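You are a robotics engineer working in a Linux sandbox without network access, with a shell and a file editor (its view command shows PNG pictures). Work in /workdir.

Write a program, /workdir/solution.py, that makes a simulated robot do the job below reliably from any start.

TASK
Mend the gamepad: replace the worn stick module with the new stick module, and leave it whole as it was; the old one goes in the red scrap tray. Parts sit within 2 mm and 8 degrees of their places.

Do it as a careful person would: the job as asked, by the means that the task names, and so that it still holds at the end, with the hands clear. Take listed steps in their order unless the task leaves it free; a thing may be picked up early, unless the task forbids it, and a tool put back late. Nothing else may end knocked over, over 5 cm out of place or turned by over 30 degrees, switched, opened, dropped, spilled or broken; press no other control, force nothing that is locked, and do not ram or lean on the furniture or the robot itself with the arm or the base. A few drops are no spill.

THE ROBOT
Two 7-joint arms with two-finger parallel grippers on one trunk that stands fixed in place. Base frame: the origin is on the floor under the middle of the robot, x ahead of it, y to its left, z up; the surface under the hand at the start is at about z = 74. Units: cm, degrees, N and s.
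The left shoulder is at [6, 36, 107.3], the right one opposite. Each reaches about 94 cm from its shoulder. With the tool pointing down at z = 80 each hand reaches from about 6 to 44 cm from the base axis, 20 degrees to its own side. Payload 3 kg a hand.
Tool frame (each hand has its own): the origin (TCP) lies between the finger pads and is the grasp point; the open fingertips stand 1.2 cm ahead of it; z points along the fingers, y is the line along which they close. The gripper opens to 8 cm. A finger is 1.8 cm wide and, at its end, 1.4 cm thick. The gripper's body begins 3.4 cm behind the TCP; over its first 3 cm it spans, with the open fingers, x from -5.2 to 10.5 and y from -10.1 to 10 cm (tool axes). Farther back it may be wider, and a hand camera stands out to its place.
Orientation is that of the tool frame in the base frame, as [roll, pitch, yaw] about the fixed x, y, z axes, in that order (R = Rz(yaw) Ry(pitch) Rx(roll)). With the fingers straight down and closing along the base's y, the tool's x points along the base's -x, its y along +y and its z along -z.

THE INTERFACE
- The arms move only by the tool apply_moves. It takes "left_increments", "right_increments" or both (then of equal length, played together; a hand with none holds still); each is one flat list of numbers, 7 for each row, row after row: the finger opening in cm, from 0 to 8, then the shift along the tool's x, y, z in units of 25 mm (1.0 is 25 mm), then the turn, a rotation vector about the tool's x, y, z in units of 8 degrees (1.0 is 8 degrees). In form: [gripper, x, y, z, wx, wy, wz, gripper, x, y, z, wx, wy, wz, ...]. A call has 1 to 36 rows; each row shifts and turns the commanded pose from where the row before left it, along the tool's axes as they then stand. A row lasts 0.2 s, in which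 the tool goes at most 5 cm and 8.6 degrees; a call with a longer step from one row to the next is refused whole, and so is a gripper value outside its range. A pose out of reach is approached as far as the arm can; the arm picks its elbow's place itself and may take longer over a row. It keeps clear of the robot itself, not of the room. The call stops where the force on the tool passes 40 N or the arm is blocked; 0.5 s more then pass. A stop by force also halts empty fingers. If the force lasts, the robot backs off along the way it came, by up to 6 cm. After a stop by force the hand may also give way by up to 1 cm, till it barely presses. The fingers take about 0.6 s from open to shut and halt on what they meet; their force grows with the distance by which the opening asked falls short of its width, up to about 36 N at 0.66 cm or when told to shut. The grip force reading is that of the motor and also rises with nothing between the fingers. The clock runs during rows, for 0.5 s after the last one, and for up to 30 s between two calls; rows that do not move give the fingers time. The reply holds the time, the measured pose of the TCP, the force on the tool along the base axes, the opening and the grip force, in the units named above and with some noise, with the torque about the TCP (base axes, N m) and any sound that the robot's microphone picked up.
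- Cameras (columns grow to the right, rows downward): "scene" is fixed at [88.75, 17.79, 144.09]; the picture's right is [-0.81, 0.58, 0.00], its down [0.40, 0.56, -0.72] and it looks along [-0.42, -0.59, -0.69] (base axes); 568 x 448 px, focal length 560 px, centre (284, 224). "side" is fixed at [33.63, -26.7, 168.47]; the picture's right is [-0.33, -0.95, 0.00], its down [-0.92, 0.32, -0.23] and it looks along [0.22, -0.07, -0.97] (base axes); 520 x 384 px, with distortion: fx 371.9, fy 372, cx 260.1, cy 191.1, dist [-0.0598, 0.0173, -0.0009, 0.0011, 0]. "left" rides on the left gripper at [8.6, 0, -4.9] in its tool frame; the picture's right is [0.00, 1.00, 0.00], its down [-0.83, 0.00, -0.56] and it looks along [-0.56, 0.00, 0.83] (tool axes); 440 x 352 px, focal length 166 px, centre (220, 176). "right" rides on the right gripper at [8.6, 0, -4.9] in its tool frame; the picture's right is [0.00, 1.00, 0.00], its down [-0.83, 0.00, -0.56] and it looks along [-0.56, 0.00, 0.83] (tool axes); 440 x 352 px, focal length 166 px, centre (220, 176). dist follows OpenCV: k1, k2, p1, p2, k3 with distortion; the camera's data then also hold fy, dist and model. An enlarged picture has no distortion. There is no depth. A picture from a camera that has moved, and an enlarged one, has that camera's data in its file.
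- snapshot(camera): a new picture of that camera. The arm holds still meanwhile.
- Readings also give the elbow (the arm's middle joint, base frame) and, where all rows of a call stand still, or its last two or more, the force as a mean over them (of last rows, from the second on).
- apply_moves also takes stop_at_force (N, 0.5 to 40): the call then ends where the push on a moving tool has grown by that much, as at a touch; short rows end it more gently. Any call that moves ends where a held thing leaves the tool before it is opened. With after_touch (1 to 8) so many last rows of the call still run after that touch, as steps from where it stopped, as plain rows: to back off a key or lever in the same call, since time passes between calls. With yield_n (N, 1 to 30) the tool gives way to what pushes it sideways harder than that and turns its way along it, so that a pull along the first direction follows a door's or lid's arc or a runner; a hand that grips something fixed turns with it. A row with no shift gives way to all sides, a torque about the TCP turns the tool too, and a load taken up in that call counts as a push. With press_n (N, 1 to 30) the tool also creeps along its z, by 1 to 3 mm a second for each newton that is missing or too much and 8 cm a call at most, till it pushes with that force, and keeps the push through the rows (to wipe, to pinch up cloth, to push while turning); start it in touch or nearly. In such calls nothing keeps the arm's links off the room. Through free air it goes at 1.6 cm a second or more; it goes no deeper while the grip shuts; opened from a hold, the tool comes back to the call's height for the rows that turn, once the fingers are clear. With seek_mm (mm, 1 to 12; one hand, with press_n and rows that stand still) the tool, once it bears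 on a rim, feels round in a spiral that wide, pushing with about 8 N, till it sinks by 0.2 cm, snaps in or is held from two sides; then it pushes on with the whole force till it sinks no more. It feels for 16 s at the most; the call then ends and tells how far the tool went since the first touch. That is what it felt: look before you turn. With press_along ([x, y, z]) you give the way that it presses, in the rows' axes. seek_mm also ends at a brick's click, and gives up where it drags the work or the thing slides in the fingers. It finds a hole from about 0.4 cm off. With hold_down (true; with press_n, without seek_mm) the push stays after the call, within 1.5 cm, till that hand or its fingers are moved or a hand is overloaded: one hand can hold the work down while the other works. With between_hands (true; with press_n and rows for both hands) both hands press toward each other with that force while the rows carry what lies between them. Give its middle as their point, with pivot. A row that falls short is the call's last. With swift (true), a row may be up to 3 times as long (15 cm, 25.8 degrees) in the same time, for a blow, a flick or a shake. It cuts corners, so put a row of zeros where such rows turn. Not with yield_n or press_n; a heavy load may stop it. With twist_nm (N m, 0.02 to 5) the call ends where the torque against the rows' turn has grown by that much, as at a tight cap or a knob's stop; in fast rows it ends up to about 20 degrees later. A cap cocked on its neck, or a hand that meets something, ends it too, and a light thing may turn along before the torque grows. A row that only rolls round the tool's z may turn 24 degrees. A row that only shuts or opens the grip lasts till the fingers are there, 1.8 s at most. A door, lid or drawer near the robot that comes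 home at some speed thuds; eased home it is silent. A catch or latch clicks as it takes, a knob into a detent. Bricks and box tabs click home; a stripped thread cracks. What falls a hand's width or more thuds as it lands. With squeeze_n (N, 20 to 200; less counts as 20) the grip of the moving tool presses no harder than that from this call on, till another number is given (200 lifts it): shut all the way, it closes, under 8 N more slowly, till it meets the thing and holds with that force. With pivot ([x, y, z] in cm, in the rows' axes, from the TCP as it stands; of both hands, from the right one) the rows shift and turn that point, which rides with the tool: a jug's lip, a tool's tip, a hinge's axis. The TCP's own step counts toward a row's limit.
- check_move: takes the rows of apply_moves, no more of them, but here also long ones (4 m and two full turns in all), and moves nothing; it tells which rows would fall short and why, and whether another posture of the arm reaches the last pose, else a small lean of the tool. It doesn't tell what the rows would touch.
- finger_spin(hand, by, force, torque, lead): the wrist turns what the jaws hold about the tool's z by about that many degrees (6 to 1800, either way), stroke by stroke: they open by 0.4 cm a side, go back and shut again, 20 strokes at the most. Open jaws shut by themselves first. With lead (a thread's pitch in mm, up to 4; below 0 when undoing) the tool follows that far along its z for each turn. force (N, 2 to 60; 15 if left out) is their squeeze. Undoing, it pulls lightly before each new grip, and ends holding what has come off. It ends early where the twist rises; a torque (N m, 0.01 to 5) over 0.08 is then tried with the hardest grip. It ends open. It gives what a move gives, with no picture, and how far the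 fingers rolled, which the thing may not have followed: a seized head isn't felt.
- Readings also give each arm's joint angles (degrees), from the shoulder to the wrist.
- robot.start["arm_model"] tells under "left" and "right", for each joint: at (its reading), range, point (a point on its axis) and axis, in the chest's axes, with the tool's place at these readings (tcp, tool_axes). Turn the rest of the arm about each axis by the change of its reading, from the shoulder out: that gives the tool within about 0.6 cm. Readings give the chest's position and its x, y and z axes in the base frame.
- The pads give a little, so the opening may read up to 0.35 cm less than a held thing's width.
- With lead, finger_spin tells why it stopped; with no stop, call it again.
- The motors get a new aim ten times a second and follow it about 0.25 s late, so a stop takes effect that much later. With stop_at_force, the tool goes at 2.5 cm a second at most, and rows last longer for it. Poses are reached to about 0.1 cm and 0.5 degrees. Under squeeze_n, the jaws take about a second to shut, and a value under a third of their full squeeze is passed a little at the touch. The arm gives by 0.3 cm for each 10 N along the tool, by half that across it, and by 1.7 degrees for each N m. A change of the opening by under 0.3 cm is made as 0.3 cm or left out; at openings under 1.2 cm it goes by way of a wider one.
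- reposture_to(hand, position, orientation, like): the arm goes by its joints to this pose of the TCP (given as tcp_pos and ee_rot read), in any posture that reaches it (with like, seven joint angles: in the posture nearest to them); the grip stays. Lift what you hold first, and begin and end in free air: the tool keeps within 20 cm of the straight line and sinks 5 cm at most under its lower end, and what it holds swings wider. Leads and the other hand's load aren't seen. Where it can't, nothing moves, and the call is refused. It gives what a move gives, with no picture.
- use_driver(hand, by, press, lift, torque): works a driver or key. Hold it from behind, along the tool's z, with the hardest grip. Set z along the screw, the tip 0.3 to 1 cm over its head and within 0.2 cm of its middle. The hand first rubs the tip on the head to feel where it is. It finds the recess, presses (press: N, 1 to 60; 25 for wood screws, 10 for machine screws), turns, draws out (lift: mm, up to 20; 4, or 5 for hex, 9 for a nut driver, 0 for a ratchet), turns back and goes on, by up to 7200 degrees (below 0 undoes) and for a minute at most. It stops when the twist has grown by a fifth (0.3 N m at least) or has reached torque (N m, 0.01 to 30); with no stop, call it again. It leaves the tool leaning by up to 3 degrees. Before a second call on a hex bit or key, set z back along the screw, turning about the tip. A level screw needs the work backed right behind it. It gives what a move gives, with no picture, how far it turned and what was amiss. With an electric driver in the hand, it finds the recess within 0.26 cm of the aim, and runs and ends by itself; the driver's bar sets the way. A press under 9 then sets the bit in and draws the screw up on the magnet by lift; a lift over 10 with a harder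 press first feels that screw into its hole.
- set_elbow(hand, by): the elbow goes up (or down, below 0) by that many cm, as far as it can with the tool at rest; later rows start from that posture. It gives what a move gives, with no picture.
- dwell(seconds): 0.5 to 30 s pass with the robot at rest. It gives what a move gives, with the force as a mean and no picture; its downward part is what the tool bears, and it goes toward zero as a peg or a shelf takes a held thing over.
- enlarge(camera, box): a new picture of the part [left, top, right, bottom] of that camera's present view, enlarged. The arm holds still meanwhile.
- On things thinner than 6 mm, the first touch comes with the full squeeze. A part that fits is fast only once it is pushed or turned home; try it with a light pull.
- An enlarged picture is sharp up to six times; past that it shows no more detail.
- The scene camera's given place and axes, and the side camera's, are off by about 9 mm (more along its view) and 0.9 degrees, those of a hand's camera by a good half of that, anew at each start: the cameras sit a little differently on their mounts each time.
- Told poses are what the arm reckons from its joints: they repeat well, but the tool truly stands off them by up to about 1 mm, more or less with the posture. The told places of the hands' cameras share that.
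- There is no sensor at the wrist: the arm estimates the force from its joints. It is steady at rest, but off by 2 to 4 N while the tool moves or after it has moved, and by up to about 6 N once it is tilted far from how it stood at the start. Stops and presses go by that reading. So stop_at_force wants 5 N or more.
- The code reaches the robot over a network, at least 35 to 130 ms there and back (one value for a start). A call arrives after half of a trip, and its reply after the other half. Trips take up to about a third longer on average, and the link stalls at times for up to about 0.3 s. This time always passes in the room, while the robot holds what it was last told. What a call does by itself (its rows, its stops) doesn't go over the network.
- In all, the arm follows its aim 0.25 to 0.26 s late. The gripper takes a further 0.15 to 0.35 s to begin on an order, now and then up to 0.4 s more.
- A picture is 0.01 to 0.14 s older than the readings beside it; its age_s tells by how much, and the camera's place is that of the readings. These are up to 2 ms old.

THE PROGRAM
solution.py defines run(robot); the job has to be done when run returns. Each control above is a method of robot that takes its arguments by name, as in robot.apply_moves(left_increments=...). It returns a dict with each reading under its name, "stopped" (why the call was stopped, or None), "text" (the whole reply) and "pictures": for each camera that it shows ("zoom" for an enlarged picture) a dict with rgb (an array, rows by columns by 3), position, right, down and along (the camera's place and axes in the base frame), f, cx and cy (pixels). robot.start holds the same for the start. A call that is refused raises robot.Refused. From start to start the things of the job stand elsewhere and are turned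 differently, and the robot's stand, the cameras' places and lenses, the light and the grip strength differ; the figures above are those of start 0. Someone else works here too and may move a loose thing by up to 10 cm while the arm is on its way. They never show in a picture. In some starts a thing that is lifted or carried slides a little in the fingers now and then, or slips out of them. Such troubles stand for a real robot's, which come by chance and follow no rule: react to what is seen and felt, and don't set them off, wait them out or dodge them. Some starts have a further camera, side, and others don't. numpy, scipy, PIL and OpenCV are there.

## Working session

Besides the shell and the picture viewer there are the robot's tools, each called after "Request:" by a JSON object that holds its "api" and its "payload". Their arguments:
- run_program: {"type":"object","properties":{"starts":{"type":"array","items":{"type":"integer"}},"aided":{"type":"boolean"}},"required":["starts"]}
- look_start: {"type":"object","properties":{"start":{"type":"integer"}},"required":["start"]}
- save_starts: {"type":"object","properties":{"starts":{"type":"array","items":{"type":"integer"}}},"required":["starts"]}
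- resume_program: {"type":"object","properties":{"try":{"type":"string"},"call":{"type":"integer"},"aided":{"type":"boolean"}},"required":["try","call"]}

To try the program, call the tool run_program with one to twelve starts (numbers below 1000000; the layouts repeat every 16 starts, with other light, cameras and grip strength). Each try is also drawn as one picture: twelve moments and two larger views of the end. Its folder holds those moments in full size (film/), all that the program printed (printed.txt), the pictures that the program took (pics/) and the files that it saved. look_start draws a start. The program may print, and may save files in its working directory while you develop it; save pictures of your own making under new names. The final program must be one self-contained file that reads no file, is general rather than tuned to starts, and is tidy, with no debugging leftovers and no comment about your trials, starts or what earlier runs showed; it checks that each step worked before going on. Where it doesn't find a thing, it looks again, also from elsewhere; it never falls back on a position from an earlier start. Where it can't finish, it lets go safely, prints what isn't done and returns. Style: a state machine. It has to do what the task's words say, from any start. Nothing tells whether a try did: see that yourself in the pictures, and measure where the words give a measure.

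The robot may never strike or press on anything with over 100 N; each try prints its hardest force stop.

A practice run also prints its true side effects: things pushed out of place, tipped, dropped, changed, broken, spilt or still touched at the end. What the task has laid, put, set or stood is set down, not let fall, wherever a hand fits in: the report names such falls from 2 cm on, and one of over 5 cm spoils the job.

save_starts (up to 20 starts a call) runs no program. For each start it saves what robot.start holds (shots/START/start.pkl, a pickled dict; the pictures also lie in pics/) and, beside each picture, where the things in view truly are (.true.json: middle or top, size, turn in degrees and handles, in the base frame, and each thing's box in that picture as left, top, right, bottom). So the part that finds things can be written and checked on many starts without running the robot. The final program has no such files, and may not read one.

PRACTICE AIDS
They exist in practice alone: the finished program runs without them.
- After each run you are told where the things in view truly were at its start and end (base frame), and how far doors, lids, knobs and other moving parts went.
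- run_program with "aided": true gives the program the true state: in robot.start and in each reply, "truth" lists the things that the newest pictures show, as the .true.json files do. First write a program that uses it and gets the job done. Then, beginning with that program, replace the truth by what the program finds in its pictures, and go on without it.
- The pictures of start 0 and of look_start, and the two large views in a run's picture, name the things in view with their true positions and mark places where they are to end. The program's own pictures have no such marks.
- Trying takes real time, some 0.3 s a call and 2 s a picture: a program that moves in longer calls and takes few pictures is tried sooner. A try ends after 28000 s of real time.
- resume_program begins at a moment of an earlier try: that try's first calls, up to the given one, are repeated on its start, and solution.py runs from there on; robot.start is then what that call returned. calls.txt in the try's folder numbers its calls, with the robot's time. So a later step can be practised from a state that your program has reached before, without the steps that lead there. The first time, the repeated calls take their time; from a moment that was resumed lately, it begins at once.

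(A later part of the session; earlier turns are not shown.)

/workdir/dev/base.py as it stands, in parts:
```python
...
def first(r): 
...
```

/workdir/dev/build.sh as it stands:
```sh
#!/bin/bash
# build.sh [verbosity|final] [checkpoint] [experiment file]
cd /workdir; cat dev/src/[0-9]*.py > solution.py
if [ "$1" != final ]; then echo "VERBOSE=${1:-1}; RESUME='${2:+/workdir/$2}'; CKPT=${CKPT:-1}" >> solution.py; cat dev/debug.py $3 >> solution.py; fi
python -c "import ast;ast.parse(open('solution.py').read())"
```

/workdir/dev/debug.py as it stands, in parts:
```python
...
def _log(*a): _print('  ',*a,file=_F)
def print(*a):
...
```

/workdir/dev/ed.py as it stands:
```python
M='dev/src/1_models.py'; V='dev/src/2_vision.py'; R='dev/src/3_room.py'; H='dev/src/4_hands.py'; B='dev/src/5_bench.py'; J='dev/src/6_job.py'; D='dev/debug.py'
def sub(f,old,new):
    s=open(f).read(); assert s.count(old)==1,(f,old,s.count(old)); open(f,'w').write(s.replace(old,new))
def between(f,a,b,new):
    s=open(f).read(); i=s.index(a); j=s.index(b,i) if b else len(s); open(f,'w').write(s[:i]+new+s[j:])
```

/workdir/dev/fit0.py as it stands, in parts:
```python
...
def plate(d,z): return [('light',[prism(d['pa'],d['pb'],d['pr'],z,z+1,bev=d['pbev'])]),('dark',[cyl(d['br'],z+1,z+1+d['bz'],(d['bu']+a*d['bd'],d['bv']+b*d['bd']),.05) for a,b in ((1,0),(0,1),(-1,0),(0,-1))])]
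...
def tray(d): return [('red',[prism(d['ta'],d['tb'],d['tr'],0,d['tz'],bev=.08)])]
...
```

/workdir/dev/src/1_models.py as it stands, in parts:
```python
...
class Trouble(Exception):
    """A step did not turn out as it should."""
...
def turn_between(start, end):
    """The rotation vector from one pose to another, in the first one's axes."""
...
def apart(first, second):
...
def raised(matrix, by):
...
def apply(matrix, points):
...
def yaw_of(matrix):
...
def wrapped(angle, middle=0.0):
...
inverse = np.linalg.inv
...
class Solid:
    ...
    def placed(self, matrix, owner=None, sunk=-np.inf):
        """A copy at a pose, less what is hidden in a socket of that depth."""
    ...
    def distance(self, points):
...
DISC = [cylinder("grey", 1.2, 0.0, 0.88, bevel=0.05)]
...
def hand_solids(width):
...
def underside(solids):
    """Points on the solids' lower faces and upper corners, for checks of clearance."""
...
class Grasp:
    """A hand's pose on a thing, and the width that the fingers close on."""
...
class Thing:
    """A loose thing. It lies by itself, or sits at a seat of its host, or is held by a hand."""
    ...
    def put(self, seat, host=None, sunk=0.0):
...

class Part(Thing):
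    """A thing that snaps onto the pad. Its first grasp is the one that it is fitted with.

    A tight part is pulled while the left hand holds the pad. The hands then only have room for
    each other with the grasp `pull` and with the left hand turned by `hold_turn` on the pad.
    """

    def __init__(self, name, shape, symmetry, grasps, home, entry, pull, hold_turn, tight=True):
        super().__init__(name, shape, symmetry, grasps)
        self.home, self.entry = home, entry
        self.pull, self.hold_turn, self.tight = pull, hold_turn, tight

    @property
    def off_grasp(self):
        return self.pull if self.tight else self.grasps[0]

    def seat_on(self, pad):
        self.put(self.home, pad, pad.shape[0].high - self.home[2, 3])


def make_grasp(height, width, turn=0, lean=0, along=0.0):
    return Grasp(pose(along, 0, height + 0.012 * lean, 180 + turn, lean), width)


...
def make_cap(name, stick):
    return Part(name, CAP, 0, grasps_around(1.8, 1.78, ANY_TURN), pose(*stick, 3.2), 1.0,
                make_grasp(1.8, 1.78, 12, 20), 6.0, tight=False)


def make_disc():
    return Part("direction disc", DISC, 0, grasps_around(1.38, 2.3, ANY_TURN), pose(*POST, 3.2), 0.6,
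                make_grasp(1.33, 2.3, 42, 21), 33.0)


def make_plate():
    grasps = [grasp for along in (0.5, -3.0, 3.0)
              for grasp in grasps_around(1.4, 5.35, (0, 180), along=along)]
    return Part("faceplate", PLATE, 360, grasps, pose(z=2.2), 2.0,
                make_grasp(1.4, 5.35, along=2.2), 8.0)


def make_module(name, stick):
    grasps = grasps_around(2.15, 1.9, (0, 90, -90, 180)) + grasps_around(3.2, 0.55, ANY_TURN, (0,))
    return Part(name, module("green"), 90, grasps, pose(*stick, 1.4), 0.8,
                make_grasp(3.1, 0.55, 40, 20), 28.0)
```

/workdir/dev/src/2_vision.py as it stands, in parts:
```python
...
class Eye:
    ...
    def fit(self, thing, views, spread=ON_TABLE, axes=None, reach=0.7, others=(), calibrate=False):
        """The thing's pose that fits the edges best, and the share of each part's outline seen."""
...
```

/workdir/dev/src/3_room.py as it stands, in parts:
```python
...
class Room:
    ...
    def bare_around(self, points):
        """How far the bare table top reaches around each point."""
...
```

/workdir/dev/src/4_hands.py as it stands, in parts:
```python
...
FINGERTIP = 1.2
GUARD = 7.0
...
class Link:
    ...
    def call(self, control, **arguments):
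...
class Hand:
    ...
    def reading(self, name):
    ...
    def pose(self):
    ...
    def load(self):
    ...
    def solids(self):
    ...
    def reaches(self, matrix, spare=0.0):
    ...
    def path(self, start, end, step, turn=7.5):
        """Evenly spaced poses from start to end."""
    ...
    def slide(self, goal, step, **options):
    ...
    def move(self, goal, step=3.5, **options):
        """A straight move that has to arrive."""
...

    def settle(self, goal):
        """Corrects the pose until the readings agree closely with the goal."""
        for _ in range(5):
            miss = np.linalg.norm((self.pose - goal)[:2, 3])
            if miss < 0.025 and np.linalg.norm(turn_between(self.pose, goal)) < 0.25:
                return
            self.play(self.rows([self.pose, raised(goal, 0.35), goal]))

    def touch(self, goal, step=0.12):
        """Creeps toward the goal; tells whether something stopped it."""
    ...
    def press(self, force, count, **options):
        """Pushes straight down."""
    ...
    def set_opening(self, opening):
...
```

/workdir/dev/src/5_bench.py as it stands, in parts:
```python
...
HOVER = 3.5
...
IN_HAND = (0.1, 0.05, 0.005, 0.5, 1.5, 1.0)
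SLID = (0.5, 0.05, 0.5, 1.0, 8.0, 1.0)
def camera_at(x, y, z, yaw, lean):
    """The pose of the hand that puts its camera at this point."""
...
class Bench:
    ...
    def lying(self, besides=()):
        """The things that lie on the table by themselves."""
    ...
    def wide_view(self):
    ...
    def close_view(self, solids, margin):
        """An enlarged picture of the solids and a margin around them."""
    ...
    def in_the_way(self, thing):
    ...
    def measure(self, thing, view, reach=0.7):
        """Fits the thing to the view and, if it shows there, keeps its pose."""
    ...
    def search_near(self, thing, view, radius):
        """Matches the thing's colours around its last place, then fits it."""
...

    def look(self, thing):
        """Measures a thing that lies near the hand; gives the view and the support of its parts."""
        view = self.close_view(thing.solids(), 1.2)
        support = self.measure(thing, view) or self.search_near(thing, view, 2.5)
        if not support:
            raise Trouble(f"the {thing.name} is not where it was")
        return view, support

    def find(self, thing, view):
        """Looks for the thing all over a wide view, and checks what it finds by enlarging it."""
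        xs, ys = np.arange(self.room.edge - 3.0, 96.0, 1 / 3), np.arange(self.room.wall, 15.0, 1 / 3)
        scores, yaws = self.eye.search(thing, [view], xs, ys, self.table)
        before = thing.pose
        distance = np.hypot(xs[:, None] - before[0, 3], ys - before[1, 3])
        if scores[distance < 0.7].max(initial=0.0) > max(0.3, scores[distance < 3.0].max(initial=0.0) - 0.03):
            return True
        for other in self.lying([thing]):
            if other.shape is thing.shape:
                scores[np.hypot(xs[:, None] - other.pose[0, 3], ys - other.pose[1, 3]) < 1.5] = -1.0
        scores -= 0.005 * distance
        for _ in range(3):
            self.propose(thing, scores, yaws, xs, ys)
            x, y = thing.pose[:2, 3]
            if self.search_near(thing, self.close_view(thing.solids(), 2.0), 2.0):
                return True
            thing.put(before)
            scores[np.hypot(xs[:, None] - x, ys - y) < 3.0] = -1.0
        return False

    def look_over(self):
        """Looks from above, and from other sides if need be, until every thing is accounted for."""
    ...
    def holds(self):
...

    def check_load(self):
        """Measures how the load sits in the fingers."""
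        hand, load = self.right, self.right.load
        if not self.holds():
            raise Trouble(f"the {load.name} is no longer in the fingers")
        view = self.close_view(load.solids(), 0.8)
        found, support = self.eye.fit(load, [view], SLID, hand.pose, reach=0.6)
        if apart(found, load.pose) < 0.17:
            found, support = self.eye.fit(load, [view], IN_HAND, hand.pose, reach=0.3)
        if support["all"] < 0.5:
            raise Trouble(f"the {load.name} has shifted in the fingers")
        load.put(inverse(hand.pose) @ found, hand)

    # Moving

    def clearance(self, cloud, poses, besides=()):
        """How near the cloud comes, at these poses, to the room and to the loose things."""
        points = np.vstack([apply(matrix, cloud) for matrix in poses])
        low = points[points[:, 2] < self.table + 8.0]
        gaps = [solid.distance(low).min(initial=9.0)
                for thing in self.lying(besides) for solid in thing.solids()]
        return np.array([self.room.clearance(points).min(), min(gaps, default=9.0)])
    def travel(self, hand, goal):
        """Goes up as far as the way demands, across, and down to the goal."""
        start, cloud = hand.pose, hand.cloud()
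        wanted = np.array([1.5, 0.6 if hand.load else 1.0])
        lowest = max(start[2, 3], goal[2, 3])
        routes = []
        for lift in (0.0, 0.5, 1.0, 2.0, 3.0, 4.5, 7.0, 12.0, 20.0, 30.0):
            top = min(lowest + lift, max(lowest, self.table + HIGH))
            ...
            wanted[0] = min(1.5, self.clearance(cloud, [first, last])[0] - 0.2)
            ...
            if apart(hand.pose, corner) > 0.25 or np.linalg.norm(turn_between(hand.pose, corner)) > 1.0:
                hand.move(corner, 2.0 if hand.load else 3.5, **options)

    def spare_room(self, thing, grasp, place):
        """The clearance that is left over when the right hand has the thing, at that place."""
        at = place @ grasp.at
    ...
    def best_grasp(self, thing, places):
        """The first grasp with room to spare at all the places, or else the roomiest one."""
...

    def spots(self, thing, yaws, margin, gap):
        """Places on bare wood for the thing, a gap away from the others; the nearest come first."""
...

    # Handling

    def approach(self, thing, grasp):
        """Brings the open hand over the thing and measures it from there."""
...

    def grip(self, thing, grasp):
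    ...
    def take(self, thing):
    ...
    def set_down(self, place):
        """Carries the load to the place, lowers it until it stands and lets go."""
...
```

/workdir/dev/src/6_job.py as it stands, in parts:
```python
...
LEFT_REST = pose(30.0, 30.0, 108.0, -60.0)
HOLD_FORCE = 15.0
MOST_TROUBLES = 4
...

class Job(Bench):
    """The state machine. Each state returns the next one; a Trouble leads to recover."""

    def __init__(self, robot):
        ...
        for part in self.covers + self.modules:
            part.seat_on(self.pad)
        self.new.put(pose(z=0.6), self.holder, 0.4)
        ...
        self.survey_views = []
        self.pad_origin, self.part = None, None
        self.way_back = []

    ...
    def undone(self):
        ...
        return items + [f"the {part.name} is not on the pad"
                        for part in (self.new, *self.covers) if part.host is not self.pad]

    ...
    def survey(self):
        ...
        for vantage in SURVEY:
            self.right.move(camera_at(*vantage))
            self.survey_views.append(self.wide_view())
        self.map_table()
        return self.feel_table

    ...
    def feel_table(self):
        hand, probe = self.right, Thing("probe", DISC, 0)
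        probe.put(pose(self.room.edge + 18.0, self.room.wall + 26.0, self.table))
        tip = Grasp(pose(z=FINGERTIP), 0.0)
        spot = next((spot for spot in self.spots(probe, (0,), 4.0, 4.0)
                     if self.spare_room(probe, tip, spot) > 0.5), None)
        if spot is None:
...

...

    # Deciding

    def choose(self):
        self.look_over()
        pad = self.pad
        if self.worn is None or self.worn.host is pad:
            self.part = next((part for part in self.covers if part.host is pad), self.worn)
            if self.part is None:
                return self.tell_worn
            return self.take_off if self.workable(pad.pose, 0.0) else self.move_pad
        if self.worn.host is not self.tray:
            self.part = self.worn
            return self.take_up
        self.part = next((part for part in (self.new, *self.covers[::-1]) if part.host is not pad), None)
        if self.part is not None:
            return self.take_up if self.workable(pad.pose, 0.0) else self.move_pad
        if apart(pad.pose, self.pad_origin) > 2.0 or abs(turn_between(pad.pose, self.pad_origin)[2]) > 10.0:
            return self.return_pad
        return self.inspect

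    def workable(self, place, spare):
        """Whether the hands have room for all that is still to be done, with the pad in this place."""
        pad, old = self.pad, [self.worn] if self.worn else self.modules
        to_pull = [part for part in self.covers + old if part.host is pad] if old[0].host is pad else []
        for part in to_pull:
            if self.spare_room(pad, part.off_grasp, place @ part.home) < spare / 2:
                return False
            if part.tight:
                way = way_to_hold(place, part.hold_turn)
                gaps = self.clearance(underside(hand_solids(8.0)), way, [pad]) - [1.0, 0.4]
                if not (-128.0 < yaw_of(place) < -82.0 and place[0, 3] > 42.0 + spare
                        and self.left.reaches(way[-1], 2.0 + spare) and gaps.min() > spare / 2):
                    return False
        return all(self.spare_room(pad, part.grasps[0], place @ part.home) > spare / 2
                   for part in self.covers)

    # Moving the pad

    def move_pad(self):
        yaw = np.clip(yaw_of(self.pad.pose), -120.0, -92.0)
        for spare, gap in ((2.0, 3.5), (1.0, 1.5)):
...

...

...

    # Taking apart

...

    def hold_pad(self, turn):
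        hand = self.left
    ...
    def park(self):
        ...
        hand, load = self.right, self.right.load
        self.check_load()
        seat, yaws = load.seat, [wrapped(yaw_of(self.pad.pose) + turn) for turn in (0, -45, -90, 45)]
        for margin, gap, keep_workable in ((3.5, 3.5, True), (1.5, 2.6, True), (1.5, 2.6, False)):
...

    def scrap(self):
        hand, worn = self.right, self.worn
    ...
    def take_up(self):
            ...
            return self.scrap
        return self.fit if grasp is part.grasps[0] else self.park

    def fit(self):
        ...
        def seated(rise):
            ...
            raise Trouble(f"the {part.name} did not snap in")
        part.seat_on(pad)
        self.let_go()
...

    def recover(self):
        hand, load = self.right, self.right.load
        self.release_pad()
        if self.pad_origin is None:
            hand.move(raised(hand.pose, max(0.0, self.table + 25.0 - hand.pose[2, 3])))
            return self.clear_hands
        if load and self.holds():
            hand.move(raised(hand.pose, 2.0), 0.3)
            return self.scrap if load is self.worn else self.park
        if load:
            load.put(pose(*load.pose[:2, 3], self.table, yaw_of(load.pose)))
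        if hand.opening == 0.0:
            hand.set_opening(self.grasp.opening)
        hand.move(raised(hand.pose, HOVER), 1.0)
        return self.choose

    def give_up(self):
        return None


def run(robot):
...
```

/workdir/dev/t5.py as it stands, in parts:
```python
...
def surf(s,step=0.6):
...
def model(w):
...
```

```bash
cd /workdir; python - <<'E'
exec(open('dev/ed.py').read())
sub(H,'''    def settle(self, goal):''','''    def straighten(self):
        """Swings the elbow back over the arm's line; left to itself it drifts toward the wall."""
        joints = np.array(self.reading("joint angles"))
        if abs(joints[2]) > 8.0:
            joints[[0, 2]] += 1.2 * joints[2] * np.array([np.cos(np.radians(joints[1])), -1.0])
            self.link.call("reposture_to", hand=self.side, position=self.reading("tcp_pos"),
                           orientation=self.reading("ee_rot"), like=joints.tolist())

    def settle(self, goal):''')
sub(B,'''                hand.move(corner, 2.0 if hand.load else 3.5, **options)
''','''                hand.move(corner, 2.0 if hand.load else 3.5, **options)
                if corner[2, 3] > self.table + 11.0 and not hand.load:
                    hand.straighten()
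''')
sub(J,'''            self.right.move(camera_at(*vantage))
''','''            self.right.move(camera_at(*vantage))
            self.right.straighten()
''')
E
cat > dev/exp/e3.py <<'E'
def experiment(job):
    h=job.right; L=job.left; pad=job.pad; plate=job.covers[-1]
    print('L',L.reading('joint angles'))
    h.straighten()
    def chk(poses):
        ps=[L.pose]
        for g in poses: ps+=L.path(ps[-1],g,99 if len(ps)==1 else 2.0,99 if len(ps)==1 else 7.5)[1:]
        rows=L.rows(ps)[:36]
        r=job.link.call('check_move',left_increments=[float(x) for row in rows for x in row])
        return len(rows),[l for l in r['text'].split('\n') if not l.startswith(('left_','right_','chest','clock','hardest'))]
    for lean,along in ((0,2.2),(0,1.0),(8,1.0),(15,1.0)):
        g=make_grasp(1.4,5.35,0,lean,along); h.set_opening(7.0)
        job.travel(h,raised(plate.pose@g.at,HOVER)); h.move(plate.pose@g.at,0.5,stop_at_force=7)
        _log('lean',lean,along,h.reading('joint angles'))
        for hx,hy,turn in ((-6.1,-6.1,8),(-5.1,-5.0,8),(-5.1,-5.0,-5)):
            handle=pad.pose@pose(hx,hy,3.6,turn)
            for way in (((12,14),(3,5),(0,1),(0,0)),((14,10),(8,3),(2,1.3),(0,1),(0,0))):
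                _log(hx,hy,turn,len(way),str(chk([handle@pose(0.2-b,-4.7,u,lean=27) for b,u in way]))[:330])
        h.move(raised(h.pose,HOVER))
E
dev/build.sh 1 runs/034_start1/ck_124.pkl dev/exp/e3.py
```

```text
(no output)
```

Request:
{"api": "resume_program", "payload": {"try": "034_start1", "call": 124, "aided": true}}

```text
start 1: the program ran to its end; ended at 243 s after 40 calls; force stops 0; side effects: none; picture: runs/037_start1/film.png
truly, at the start (base frame, cm): gamepad shell middle [57.9, -29.5, 75.9], turned -93.0 degrees; stick module middle [74.2, -14.2, 76.0], turned -85.0 degrees; faceplate middle [59.9, -29.6, 76.8], turned -93.0 degrees; thumb cap middle [59.1, -27.7, 78.1], turned -93.0 degrees; thumb cap middle [58.9, -31.4, 78.1], turned -93.0 degrees; direction disc middle [60.8, -24.8, 77.7], turned -93.0 degrees; red scrap tray top [55.0, -9.5, 74.4], turned 90.0 degrees; blue lead middle [46.2, 5.0, 74.3]; blue plug middle [57.4, 2.6, 74.6], turned -90.0 degrees; blue plug middle [57.4, 7.4, 74.6], turned -90.0 degrees; orange lead middle [46.2, 16.0, 74.3]; orange plug middle [57.4, 13.6, 74.5], turned -90.0 degrees; red scrap tray middle [55.0, -9.5, 75.0], turned -90.0 degrees; orange plug middle [57.4, 18.4, 74.5], turned -90.0 degrees; green plug middle [57.7, 24.6, 74.6], turned -90.0 degrees; green lead middle [46.2, 27.0, 74.3]
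truly, at the end (base frame, cm): gamepad shell middle [58.0, -29.4, 75.9], turned -94.0 degrees; stick module middle [74.2, -14.2, 76.0], turned -85.0 degrees; stick module middle [59.0, -31.4, 76.8], turned -94.0 degrees; faceplate middle [60.0, -29.6, 76.8], turned -94.0 degrees; thumb cap middle [50.8, -29.0, 74.9], turned -93.0 degrees; thumb cap middle [68.9, -33.2, 74.9], turned -93.0 degrees; direction disc middle [63.3, -17.6, 74.4], turned -93.0 degrees; worn stick module middle [59.2, -27.6, 76.8], turned -94.0 degrees; red scrap tray top [55.0, -9.5, 74.4], turned 90.0 degrees; red scrap tray middle [55.0, -9.5, 75.0], turned -90.0 degrees; pink parts holder middle [74.2, -14.2, 74.5], turned -85.0 degrees; gamepad leaflet middle [90.8, -28.9, 87.3], turned -98.0 degrees; blue plug middle [57.4, 2.6, 74.6], turned -90.0 degrees; green lead middle [46.2, 27.0, 74.3]; blue plug middle [57.4, 7.4, 74.6], turned -90.0 degrees; blue lead middle [46.2, 5.0, 74.3]
#124 L [32.5, -62.0, -15.4, 163.8, -14.1, 78.0, -31.7]
```

```bash
cd /workdir; cat runs/037_start1/log.txt | cut -c1-380
```

```text
L [32.5, -62.0, -15.4, 163.8, -14.1, 78.0, -31.7]
   lean 0 2.2 [9.8, 29.9, -4.6, 127.5, 6.3, 22.7, -86.1]
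   -6.1 -6.1 8 4 (12, ['left hand would fall short: row 9, 10, 11, 12 (row 9: the arm would meet the other arm; short by 0.8 cm and 0.0 degrees; no clear posture reaches the last pose from here; it does with the tool turned by [-1.0, 13.0, -7.0] degrees about the base axes)'])
   -6.1 -6.1 8 5 (13, ['left hand would fall short: row 12, 13 (row 12: the arm would meet the other arm; short by 0.8 cm and 0.0 degrees; no clear posture reaches the last pose from here; it does with the tool turned by [-1.0, 13.0, -7.0] degrees about the base axes)'])
   -5.1 -5.0 8 4 (12, ['left hand would fall short: row 5, 6, 7, 8, 9, 10, 11, 12 (row 5: the arm would meet the other arm; short by 1.0 cm and 0.0 degrees; no clear posture reaches the last pose from here; it does with the tool turned by [1.0, -13.0, 7.0] degrees about the base axes)'])
   -5.1 -5.0 8 5 (13, ['left hand would fall short: row 10, 11, 12, 13 (row 10: the arm would meet the other arm; short by 0.4 cm and 0.0 degrees; no clear posture reaches the last pose from here; it does with the tool turned by [1.0, -13.0, 7.0] degrees about the base axes)'])
   -5.1 -5.0 -5 4 (12, ['left hand would fall short: row 7, 8, 9, 10, 11, 12 (row 7: the arm would meet the other arm; short by 0.5 cm and 0.0 degrees; no clear posture reaches the last pose from here; it does with the tool turned by [2.0, 13.0, -7.0] degrees about the base axes)'])
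   -5.1 -5.0 -5 5 (13, ['left hand would fall short: row 11, 12, 13 (row 11: the arm would meet the other arm; short by 0.6 cm and 0.0 degrees; no clear posture reaches the last pose from here; it does with the tool turned by [2.0, 13.0, -7.0] degrees about the base axes)'])
   lean 0 1.0 [12.0, 30.2, -5.4, 127.1, 7.2, 22.9, -85.4]
   -6.1 -6.1 8 4 (12, ['left hand would fall short: row 5, 6, 7, 8, 9, 10, 11, 12 (row 5: the arm would meet the other arm; short by 0.7 cm and 0.0 degrees; no clear posture reaches the last pose from here; it does with the tool turned by [1.0, -13.0, 7.0] degrees about the base axes)'])
   -6.1 -6.1 8 5 (13, ['left hand would fall short: row 11, 12, 13 (row 11: the arm would meet the other arm; short by 1.0 cm and 0.0 degrees; no clear posture reaches the last pose from here; it does with the tool turned by [1.0, -13.0, 7.0] degrees about the base axes)'])
   -5.1 -5.0 8 4 (12, ['left hand would fall short: row 3, 4, 5, 6, 7, 8, 9, 10, 11, 12 (row 3: the arm would meet the other arm; short by 0.3 cm and 0.0 degrees; no clear posture reaches the last pose from here; it does with the tool turned by [-10.0, -10.0, 5.0] degrees about the base axes)'])
   -5.1 -5.0 8 5 (13, ['left hand would fall short: row 9, 10, 11, 12, 13 (row 9: the arm would meet the other arm; short by 1.4 cm and 0.0 degrees; no clear posture reaches the last pose from here; it does with the tool turned by [-10.0, -10.0, 5.0] degrees about the base axes)'])
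   -5.1 -5.0 -5 4 (12, ['left hand would fall short: row 5, 6, 7, 8, 9, 10, 11, 12 (row 5: the arm would meet the other arm; short by 1.2 cm and 0.0 degrees; no clear posture reaches the last pose from here; it does with the tool turned by [-2.0, -13.0, 7.0] degrees about the base axes)'])
   -5.1 -5.0 -5 5 (13, ['left hand would fall short: row 10, 11, 12, 13 (row 10: the arm would meet the other arm; short by 0.6 cm and 0.0 degrees; no clear posture reaches the last pose from here; it does with the tool turned by [-2.0, -13.0, 7.0] degrees about the base axes)'])
   lean 8 1.0 [2.5, 29.9, 2.9, 127.5, 17.3, 22.4, -97.3]
   -6.1 -6.1 8 4 (12, ['every row is in reach'])
   -6.1 -6.1 8 5 (13, ['every row is in reach'])
   -5.1 -5.0 8 4 (12, ['left hand would fall short: row 10, 11, 12 (row 10: the arm would meet the other arm; short by 1.5 cm and 0.0 degrees; another posture of the arm reaches the last pose)'])
   -5.1 -5.0 8 5 (13, ['left hand would fall short: row 12 (row 12: the arm would meet the other arm; short by 0.6 cm and 0.0 degrees; another posture of the arm reaches the last pose)'])
   -5.1 -5.0 -5 4 (12, ['every row is in reach'])
   -5.1 -5.0 -5 5 (13, ['every row is in reach'])
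   lean 15 1.0 [-4.0, 30.3, 8.5, 126.8, 27.9, 23.8, -108.3]
   -6.1 -6.1 8 4 (12, ['every row is in reach'])
   -6.1 -6.1 8 5 (13, ['every row is in reach'])
   -5.1 -5.0 8 4 (12, ['every row is in reach'])
   -5.1 -5.0 8 5 (13, ['every row is in reach'])
   -5.1 -5.0 -5 4 (12, ['every row is in reach'])
   -5.1 -5.0 -5 5 (13, ['every row is in reach'])
```

```bash
cd /workdir; cat > dev/t7.py <<'E'
import sys; sys.path.insert(0,'dev')
from t5 import *
LO=np.vstack([surf(s) for s in model(8)])
def d2(P,L,R,w):
    P=apply(inverse(R)@L,P); return min(s.distance(P).min() for s in model(w))
C={'disc42':(-4.8,.6,4.78,2.3,42,21),'capL':(-1.9,-.9,5.24,1.8,12,20),'capR':(1.9,-.9,5.24,1.8,12,20),'stickL':(-1.9,-.9,4.74,.6,40,20),'stickR':(1.9,-.9,4.74,.6,40,20),'modL20':(-1.9,-.9,3.8,1.9,0,20),'modR20':(1.9,-.9,3.8,1.9,0,20),
 'pl.5/20':(.5,0,3.85,5.4,0,20),'pl1/20':(1,0,3.85,5.4,0,20),'pl1/15':(1,0,3.8,5.4,0,15)}
AL=(-10,-5,0,5,10,20,25,30,35,40)
for hx,hy in ((-6.1,-6.1),(-5.6,-5.6),(-5.1,-5.1)):
 print(hx,hy,AL)
 for name,(u,v,z,w,a,rl) in C.items():
  print('%10s'%name,' '.join('%4.1f'%min(d2(LO,pose(hx,hy,3.5,al)@pose(.2,-4.7,0,lean=27),pose(u,v,z+h,180+a,rl),w) for h in (0,0.9)) for al in AL))
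E
python dev/t7.py
```

```text
-6.1 -6.1 (-10, -5, 0, 5, 10, 20, 25, 30, 35, 40)
    disc42  0.0  0.0  0.0  0.1  0.4  1.2  1.5  1.9  2.1  1.9
      capL  1.0  1.4  1.8  1.8  1.6  0.7  0.3 -0.2 -0.6 -0.8
      capR  4.3  4.7  5.1  5.5  5.2  4.3  3.8  3.3  2.9  2.5
    stickL  0.7  1.0  1.3  1.6  2.0  2.6  2.9  3.2  3.0  2.7
    stickR  4.0  4.3  4.7  5.0  5.3  4.7  4.4  4.0  3.7  3.4
    modL20  0.4  0.8  0.8  0.4  0.1 -0.7 -0.8 -0.8 -0.8 -0.8
    modR20  3.8  4.2  4.4  4.0  3.6  2.6  2.1  1.7  1.4  1.1
   pl.5/20  2.6  2.9  3.0  2.7  2.4  1.6  1.1  0.6  0.1 -0.2
    pl1/20  3.0  3.4  3.5  3.2  2.9  2.0  1.5  1.0  0.5  0.2
    pl1/15  2.4  2.8  3.1  2.9  2.5  1.7  1.2  0.7  0.2 -0.1
-5.6 -5.6 (-10, -5, 0, 5, 10, 20, 25, 30, 35, 40)
    disc42 -0.2  0.0  0.0  0.0  0.0  0.5  0.9  1.3  1.4  1.2
      capL  0.4  0.9  1.2  1.2  1.0  0.2 -0.3 -0.7 -0.8 -0.8
      capR  3.8  4.2  4.6  4.9  4.7  3.7  3.2  2.7  2.3  1.9
    stickL  0.3  0.6  0.9  1.2  1.5  2.0  2.3  2.6  2.4  2.1
    stickR  3.6  3.9  4.2  4.5  4.7  4.0  3.7  3.4  3.0  2.8
    modL20  0.1  0.3  0.3 -0.1 -0.5 -0.8 -0.8 -0.8 -0.8 -0.8
    modR20  3.3  3.7  3.9  3.5  3.0  2.0  1.6  1.2  0.9  0.6
   pl.5/20  2.1  2.5  2.6  2.2  1.8  1.0  0.5 -0.1 -0.4 -0.7
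    pl1/20  2.6  2.9  3.0  2.7  2.3  1.4  0.9  0.4  0.1 -0.2
    pl1/15  1.9  2.3  2.7  2.4  2.0  1.1  0.6  0.0 -0.3 -0.6
-5.1 -5.1 (-10, -5, 0, 5, 10, 20, 25, 30, 35, 40)
    disc42 -0.6 -0.4 -0.2  0.0  0.0  0.1  0.3  0.7  0.7  0.5
      capL  0.0  0.3  0.8  0.7  0.5 -0.4 -0.8 -0.8 -0.8 -0.8
      capR  3.3  3.7  4.1  4.3  4.1  3.1  2.6  2.1  1.7  1.3
    stickL  0.1  0.3  0.5  0.8  1.0  1.5  1.7  2.0  1.7  1.4
    stickR  2.9  3.2  3.5  3.8  4.0  3.3  3.0  2.7  2.4  2.1
    modL20  0.0  0.1 -0.1 -0.6 -0.8 -0.8 -0.8 -0.8 -0.8 -0.8
    modR20  2.9  3.3  3.4  3.0  2.5  1.5  1.1  0.8  0.4  0.2
   pl.5/20  1.7  2.1  2.1  1.7  1.3  0.4 -0.2 -0.6 -0.8 -0.8
    pl1/20  2.1  2.5  2.6  2.2  1.8  0.8  0.3 -0.1 -0.4 -0.7
    pl1/15  1.5  1.9  2.2  1.8  1.4  0.5 -0.1 -0.5 -0.8 -0.8
```

```bash
cd /workdir; python - <<'E'
import json,glob
for s in range(16):
    T={}
    for f in glob.glob(f'shots/{s}/pics/*.true.json')+glob.glob(f'shots/{s}/*.true.json'):
        d=json.load(open(f)); d=d if isinstance(d,list) else d.get('things',d)
        for t in d:
            if t.get('centre'): T[t['name']]=(t['centre'][:2],t.get('yaw'))
    print(s,{k[:9]:v for k,v in T.items() if k.startswith(('gamepad s','stick m','pink','red scr'))})
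E
```

```text
0 {'gamepad s': ([48.5, -26.6], -104.0), 'stick mod': ([60.9, -18.2], -112.0), 'pink part': ([60.9, -18.2], -112.0)}
1 {'gamepad s': ([57.9, -29.5], -93.0), 'stick mod': ([74.2, -14.2], -85.0), 'red scrap': ([55.0, -9.5], -90.0)}
2 {'gamepad s': ([60.4, -31.9], -108.0), 'stick mod': ([64.2, -17.3], -109.0), 'red scrap': ([52.0, -13.0], -164.0), 'pink part': ([64.2, -17.3], -109.0)}
3 {'gamepad s': ([67.4, -40.4], -100.0), 'stick mod': ([71.1, -18.0], -96.0), 'red scrap': ([59.5, -19.1], 31.0), 'pink part': ([71.1, -18.0], -96.0)}
4 {'gamepad s': ([49.1, -36.5], -90.0), 'stick mod': ([55.1, -14.4], -103.0), 'red scrap': ([45.0, -9.5], -90.0), 'pink part': ([55.1, -14.4], -103.0)}
5 {'gamepad s': ([68.8, -41.3], -117.0), 'stick mod': ([77.6, -25.7], -71.0), 'red scrap': ([56.0, -24.2], -126.0)}
6 {'gamepad s': ([50.8, -35.6], -84.0), 'stick mod': ([47.8, -9.2], -75.0), 'pink part': ([47.8, -9.2], -75.0), 'red scrap': ([53.4, -19.7], 125.0)}
7 {'gamepad s': ([60.2, -38.6], -46.0), 'stick mod': ([66.5, -18.1], -96.0), 'red scrap': ([57.4, -15.4], -88.0), 'pink part': ([66.5, -18.1], -96.0)}
8 {'gamepad s': ([60.9, -33.0], -85.0), 'stick mod': ([66.6, -17.9], -88.0), 'red scrap': ([60.0, -9.5], -90.0), 'pink part': ([66.6, -17.9], -88.0)}
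9 {'gamepad s': ([53.7, -44.4], -80.0), 'stick mod': ([63.0, -28.7], -98.0), 'red scrap': ([48.2, -21.3], 93.0)}
10 {'gamepad s': ([69.0, -42.3], -21.0), 'stick mod': ([78.5, -17.3], -90.0), 'red scrap': ([65.0, -14.5], -90.0), 'pink part': ([78.5, -17.3], -90.0)}
11 {'gamepad s': ([62.6, -32.9], -39.0), 'stick mod': ([65.4, -15.4], -74.0), 'red scrap': ([53.2, -14.4], -97.0), 'pink part': ([65.4, -15.4], -74.0)}
12 {'gamepad s': ([59.3, -24.1], -97.0), 'stick mod': ([48.1, -5.4], -119.0), 'pink part': ([48.1, -5.4], -119.0), 'red scrap': ([42.9, -28.2], 59.0)}
13 {'gamepad s': ([42.2, -33.7], -98.0), 'stick mod': ([44.3, -15.0], -115.0), 'pink part': ([44.3, -15.0], -115.0), 'red scrap': ([57.4, -23.0], -97.0)}
14 {'gamepad s': ([72.4, -28.4], -89.0), 'stick mod': ([63.0, -12.0], -93.0), 'red scrap': ([56.4, -23.2], -21.0)}
15 {'gamepad s': ([51.7, -30.5], -117.0), 'stick mod': ([57.0, -14.7], -91.0), 'pink part': ([57.0, -14.7], -91.0), 'red scrap': ([45.0, -9.5], -90.0)}
```

```bash
cd /workdir; python - <<'E'
exec(open('dev/ed.py').read())
# ---- models
between(M,'class Part(Thing):','def make_grasp(','''class Part(Thing):
    """A thing that snaps onto the pad. Its first grasp is the one that it is fitted with.

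    A tight part is pulled while the left hand holds the pad. The hands then only have room for
    each other with the grasp `pull` and with the left finger at `hold` on the pad's handle.
    """

    def __init__(self, name, shape, symmetry, grasps, home, entry, pull, hold, tight=True):
        super().__init__(name, shape, symmetry, grasps)
        self.home, self.entry = home, entry
        self.pull, self.hold, self.tight = pull, pose(*hold[:2], 3.6, hold[2]), tight
        self.fast = False

    @property
    def off_grasp(self):
        return self.pull if self.tight else self.grasps[0]

    def snap_onto(self, pad):
        self.put(self.home, pad, pad.shape[0].high - self.home[2, 3])
        self.fast = True


''')
sub(M,"make_grasp(1.8, 1.78, 12, 20), 6.0, tight=False)","make_grasp(1.8, 1.78, 12, 20), (-6.1, -6.1, 3.0), tight=False)")
sub(M,"make_grasp(1.33, 2.3, 42, 21), 33.0)","make_grasp(1.33, 2.3, 42, 21), (-6.1, -6.1, 33.0))")
sub(M,"make_grasp(1.4, 5.35, along=2.2), 8.0)","make_grasp(1.35, 5.35, 0, 20, 0.8), (-5.1, -5.1, 0.0))")
sub(M,"make_grasp(3.1, 0.55, 40, 20), 28.0)","make_grasp(3.1, 0.55, 40, 20), (-5.5, -5.5, 29.0))")
# ---- bench
between(B,'    def look(self, thing):','    def find(self','''    def look(self, thing):
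        """Measures a thing that lies near the hand; gives the view and the support of its parts."""
        view = self.close_view(thing.solids(), 1.2)
        support = self.measure(thing, view) or self.search_near(thing, view, 2.5)
        for rise in (0.0, 8.0):
            if not support:
                self.right.move(raised(self.right.pose, rise), 2.0)
                if self.find(thing, self.wide_view(), trusting=False):
                    raise Trouble(f"the {thing.name} has been moved")
        if not support:
            raise Trouble(f"the {thing.name} is not where it was")
        return view, support

''')
sub(B,"def find(self, thing, view):","def find(self, thing, view, trusting=True):")
sub(B,'''        if scores[distance < 0.7].max(initial=0.0) > max(0.3, scores[distance < 3.0].max(initial=0.0) - 0.03):
''','''        in_place, nearby = (scores[distance < limit].max(initial=0.0) for limit in (0.7, 3.0))
        if trusting and in_place > max(0.3, nearby - 0.03):
''')
between(B,'    def check_load(self):','    # Moving','''    def check_load(self):
        """Measures how the load sits in the fingers; tells whether that is how it was taken."""
        hand, load = self.right, self.right.load
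        if not self.holds():
            raise Trouble(f"the {load.name} is no longer in the fingers")
        view, others, taken = self.close_view(load.solids(), 0.9), self.in_the_way(load), load.seat
        best, support = self.eye.fit(load, [view], IN_HAND, hand.pose, 0.25, others)
        share = support["all"]
        if share < 0.88:
            for ahead, down in ((0.0, 0.0), (0.0, 0.5), (-0.5, 0.2), (0.5, 0.2)):
                load.put(pose(ahead, 0.0, -down) @ taken, hand)
                found, support = self.eye.fit(load, [view], SLID, hand.pose, 0.4, others)
                if support["all"] > max(share + 0.08, 0.6):
                    best, share = found, support["all"]
        load.put(inverse(hand.pose) @ best if share > 0.5 else taken, hand)
        tilt = np.linalg.norm(turn_between(taken, load.seat))
        return share > 0.5 and apart(taken, load.seat) < 0.25 and tilt < 3.0

''')
between(B,'    def spots(self','    # Handling','''    def spots(self, thing, near, yaws, margin, gap):
        """Places on bare wood for the thing, a gap away from the others; the nearest come first."""
        outline = np.vstack([solid.points[:32:2] for solid in thing.shape if solid.low < 1.0])
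        span = np.arange(-45.0, 45.1, 1.5)
        grid = np.array(list(itertools.product(near[0, 3] + span, near[1, 3] + span, [self.table + 0.5])))
        grid = grid[self.room.bare_around(grid) > margin]
        others = [solid.placed(other.pose) for other in self.lying([thing])
                  for solid in other.shape if solid.low < 1.0]
        found = []
        for yaw in yaws:
            points = (grid[:, None] + apply(pose(yaw=yaw), outline) * [1, 1, 0]).reshape(-1, 3)
            spare = self.room.bare_around(points) - margin
            for solid in others:
                spare = np.minimum(spare, solid.distance(points) - gap)
            found += [pose(x, y, self.table, yaw)
                      for x, y, _ in grid[spare.reshape(-1, len(outline)).min(1) > 0.0]]
        return sorted(found, key=lambda spot: apart(spot, near) + 0.08 * abs(turn_between(near, spot)[2]))

''')
# ---- job
between(J,'HOLD_FORCE =','class Job(','''HOLD_FORCE = 26.0
MOST_TROUBLES = 8


def way_to_hold(handle):
    """The poses by which the open left hand comes to rest one finger at this place on the pad."""
    return [handle @ pose(0.2 - back, -4.7, up, lean=27.0)
            for back, up in ((13.0, 12.0), (4.0, 3.5), (0.0, 1.0), (0.0, 0.0))]


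''')
sub(J,"part.seat_on(self.pad)","part.snap_onto(self.pad)")
sub(J,"part.seat_on(pad)","part.snap_onto(pad)")
sub(J,"self.pad_origin, self.part = None, None","self.pad_origin, self.pad_seen, self.part = None, None, None")
sub(J,'''        hand, probe = self.right, Thing("probe", DISC, 0)
        probe.put(pose(self.room.edge + 18.0, self.room.wall + 26.0, self.table))
        tip = Grasp(pose(z=FINGERTIP), 0.0)
        spot = next((spot for spot in self.spots(probe, (0,), 4.0, 4.0)
''','''        hand, probe, tip = self.right, Thing("probe", DISC, 0), Grasp(pose(z=FINGERTIP), 0.0)
        middle = pose(self.room.edge + 18.0, self.room.wall + 26.0, self.table)
        spot = next((spot for spot in self.spots(probe, middle, (0,), 4.0, 4.0)
''')
sub(J,"if part.host is not self.pad]","if not part.fast]")
between(J,'    # Deciding','    # Taking apart','''    # Deciding

    def choose(self):
        self.look_over()
        self.follow_pad()
        pad, due = self.pad, self.due()
        self.part = next((part for part in pad.riders if not part.fast), None)
        if self.part is not None:
            return self.take_up
        if self.worn is None or self.worn.fast:
            self.part = next((part for part in self.covers if part.fast), self.worn)
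            if self.part is None:
                return self.tell_worn
            return self.take_off if self.workable(pad.pose, 0.0) else self.move_pad
        if self.worn.host is not self.tray:
            self.part = self.worn
            return self.take_up
        if due is not None:
            self.part = due
            return self.take_up if self.workable(pad.pose, 0.0) else self.move_pad
        if apart(pad.pose, self.pad_origin) > 2.0 or abs(turn_between(pad.pose, self.pad_origin)[2]) > 10.0:
            return self.return_pad
        return self.inspect

    def due(self):
        """The part that is to be fitted next, once the worn module is in the tray."""
        if self.worn is None or self.worn.host is not self.tray:
            return None
        return next((part for part in (self.new, *self.covers[::-1]) if not part.fast), None)

    def workable(self, place, spare):
        """Whether the hands have room for all that is still to be done, with the pad in this place."""
        pad, old = self.pad, [self.worn] if self.worn else self.modules
        for part in [part for part in self.covers + old if part.fast and old[0].fast]:
            if self.spare_room(pad, part.off_grasp, place @ part.home) < spare / 2:
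                return False
            if part.tight:
                way = way_to_hold(place @ part.hold)
                gaps = self.clearance(underside(hand_solids(8.0)), way, [pad]) - [1.0, 0.4]
                if not (-128.0 < yaw_of(place) < -82.0 and place[0, 3] > 42.0 + spare
                        and self.left.reaches(way[-1], 2.0 + spare) and gaps.min() > spare / 2):
                    return False
        return all(self.spare_room(pad, part.grasps[0], place @ part.home) > spare / 2
                   for part in self.covers)

    # Moving the pad

    def follow_pad(self):
        """If someone else has moved the pad, the place that it goes back to moves along."""
        if self.pad_seen is not None:
            self.pad_origin = self.pad.pose @ inverse(self.pad_seen) @ self.pad_origin
        self.pad_seen = self.pad.pose

    def move_pad(self):
        yaw = np.clip(yaw_of(self.pad.pose), -120.0, -92.0)
        for spare, gap in ((2.0, 3.5), (1.0, 1.5)):
            for place in self.spots(self.pad, self.pad.pose, {yaw, -92.0, -106.0, -120.0}, 1.5, gap):
                if self.workable(place, spare):
                    self.carry_pad(place)
                    return self.choose
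        raise Trouble("there is no place where both hands get at the pad")

    def return_pad(self):
        places = self.spots(self.pad, self.pad_origin, [yaw_of(self.pad_origin)], 0.3, 0.7)
        if not places:
            raise Trouble("there is no place to put the pad back")
        self.pad_origin = places[0]
        self.carry_pad(places[0])
        return self.choose

    def carry_pad(self, place):
        grasp = self.best_grasp(self.pad, [self.pad.pose, place])
        self.approach(self.pad, grasp)
        self.follow_pad()
        self.grip(self.pad, grasp)
        self.take(self.pad)
        self.pad_seen = None
        self.right.move(raised(self.right.pose, 0.8), 0.3)
        self.set_down(place)
        self.look(self.pad)

''')
between(J,'    def hold_pad(self','    def scrap(self','''    def hold_pad(self, handle):
        hand = self.left
        far, near, over, hold = way_to_hold(handle)
        for goal, step, options in ((far, 3.5, {}), (near, 2.0, {}), (over, 0.4, {"stop_at_force": GUARD})):
            self.way_back.append(hand.pose)
            hand.move(goal, step, **options)
        self.way_back.append(over)
        if not hand.touch(raised(hold, -0.9), 0.1):
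            raise Trouble("the left hand found no handle")
        hand.press(HOLD_FORCE, 7, hold_down=True)

    def release_pad(self):
        while self.way_back:
            self.left.move(self.way_back[-1], 0.5 if len(self.way_back) > 3 else 3.5)
            self.way_back.pop()
        self.left.straighten()

    def take_off(self):
        hand, part = self.right, self.part
        self.approach(part, part.off_grasp)
        self.link.sounds = ""
        self.grip(part, part.off_grasp)
        if part.tight:
            self.hold_pad(self.pad.pose @ part.hold)
        gripped = hand.pose
        hand.slide(raised(gripped, 0.9 if part.tight else 0.35), 0.1)
        if "pop" not in self.link.sounds:
            hand.touch(gripped)
        if "pop" not in self.link.sounds:
            part.tight = True
            raise Trouble(f"the {part.name} did not come off")
        part.fast = False
        part.put(inverse(gripped) @ part.pose, hand)
        self.release_pad()
        hand.move(raised(gripped, part.entry + 0.8), 0.25)
        return self.scrap if part is self.worn else self.park

    def park(self):
        """Sets the load down on a free spot from which it can be taken for fitting."""
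        hand, load = self.right, self.right.load
        self.check_load()
        seat, yaws = load.seat, [wrapped(yaw_of(self.pad.pose) + turn) for turn in (0, -45, -90, 45)]
        for margin, gap, keep_workable in ((3.5, 3.5, True), (1.5, 2.6, True), (1.5, 2.6, False)):
            for spot in self.spots(load, load.pose, yaws, margin, gap):
                if all(self.spare_room(load, grasp, spot) > 0.3 and hand.reaches(spot @ grasp.at, 3.0)
                       for grasp in (self.grasp, load.grasps[0])):
                    load.put(spot)
                    suits = not keep_workable or self.workable(self.pad.pose, 0.0)
                    load.put(seat, hand)
                    if suits:
                        self.set_down(spot)
                        self.look(load)
                        return self.choose
        raise Trouble(f"there is no free spot for the {load.name}")

''')
sub(J,"        return self.fit if grasp is part.grasps[0] else self.park","        return self.fit if part is self.due() and grasp is part.grasps[0] else self.park")
sub(J,'''        self.check_load()
        hand.move(seated(part.entry + 0.4), 0.5)''','''        if not self.check_load():
            raise Trouble(f"the {part.name} has shifted in the fingers")
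        hand.move(seated(part.entry + 0.4), 0.5)''')
between(J,'    def recover(self):','    def give_up','''    def recover(self):
        hand, load = self.right, self.right.load
        self.release_pad()
        if self.pad_origin is None:
            hand.move(raised(hand.pose, max(0.0, self.table + 25.0 - hand.pose[2, 3])))
            return self.clear_hands
        if load and self.holds():
            hand.move(raised(hand.pose, 2.0), 0.3)
            return self.scrap if load is self.worn else self.park
        if load:
            load.put(pose(*load.pose[:2, 3], self.table, yaw_of(load.pose)))
        elif self.part and self.part.host is self.pad and "pop" in self.link.sounds:
            self.part.fast = False
        self.link.sounds = ""
        if hand.opening == 0.0:
            hand.set_opening(self.grasp.opening)
        hand.move(raised(hand.pose, HOVER), 1.0)
        return self.choose

''')
E
CKPT=1 dev/build.sh 1
```

```text
(no output)
```

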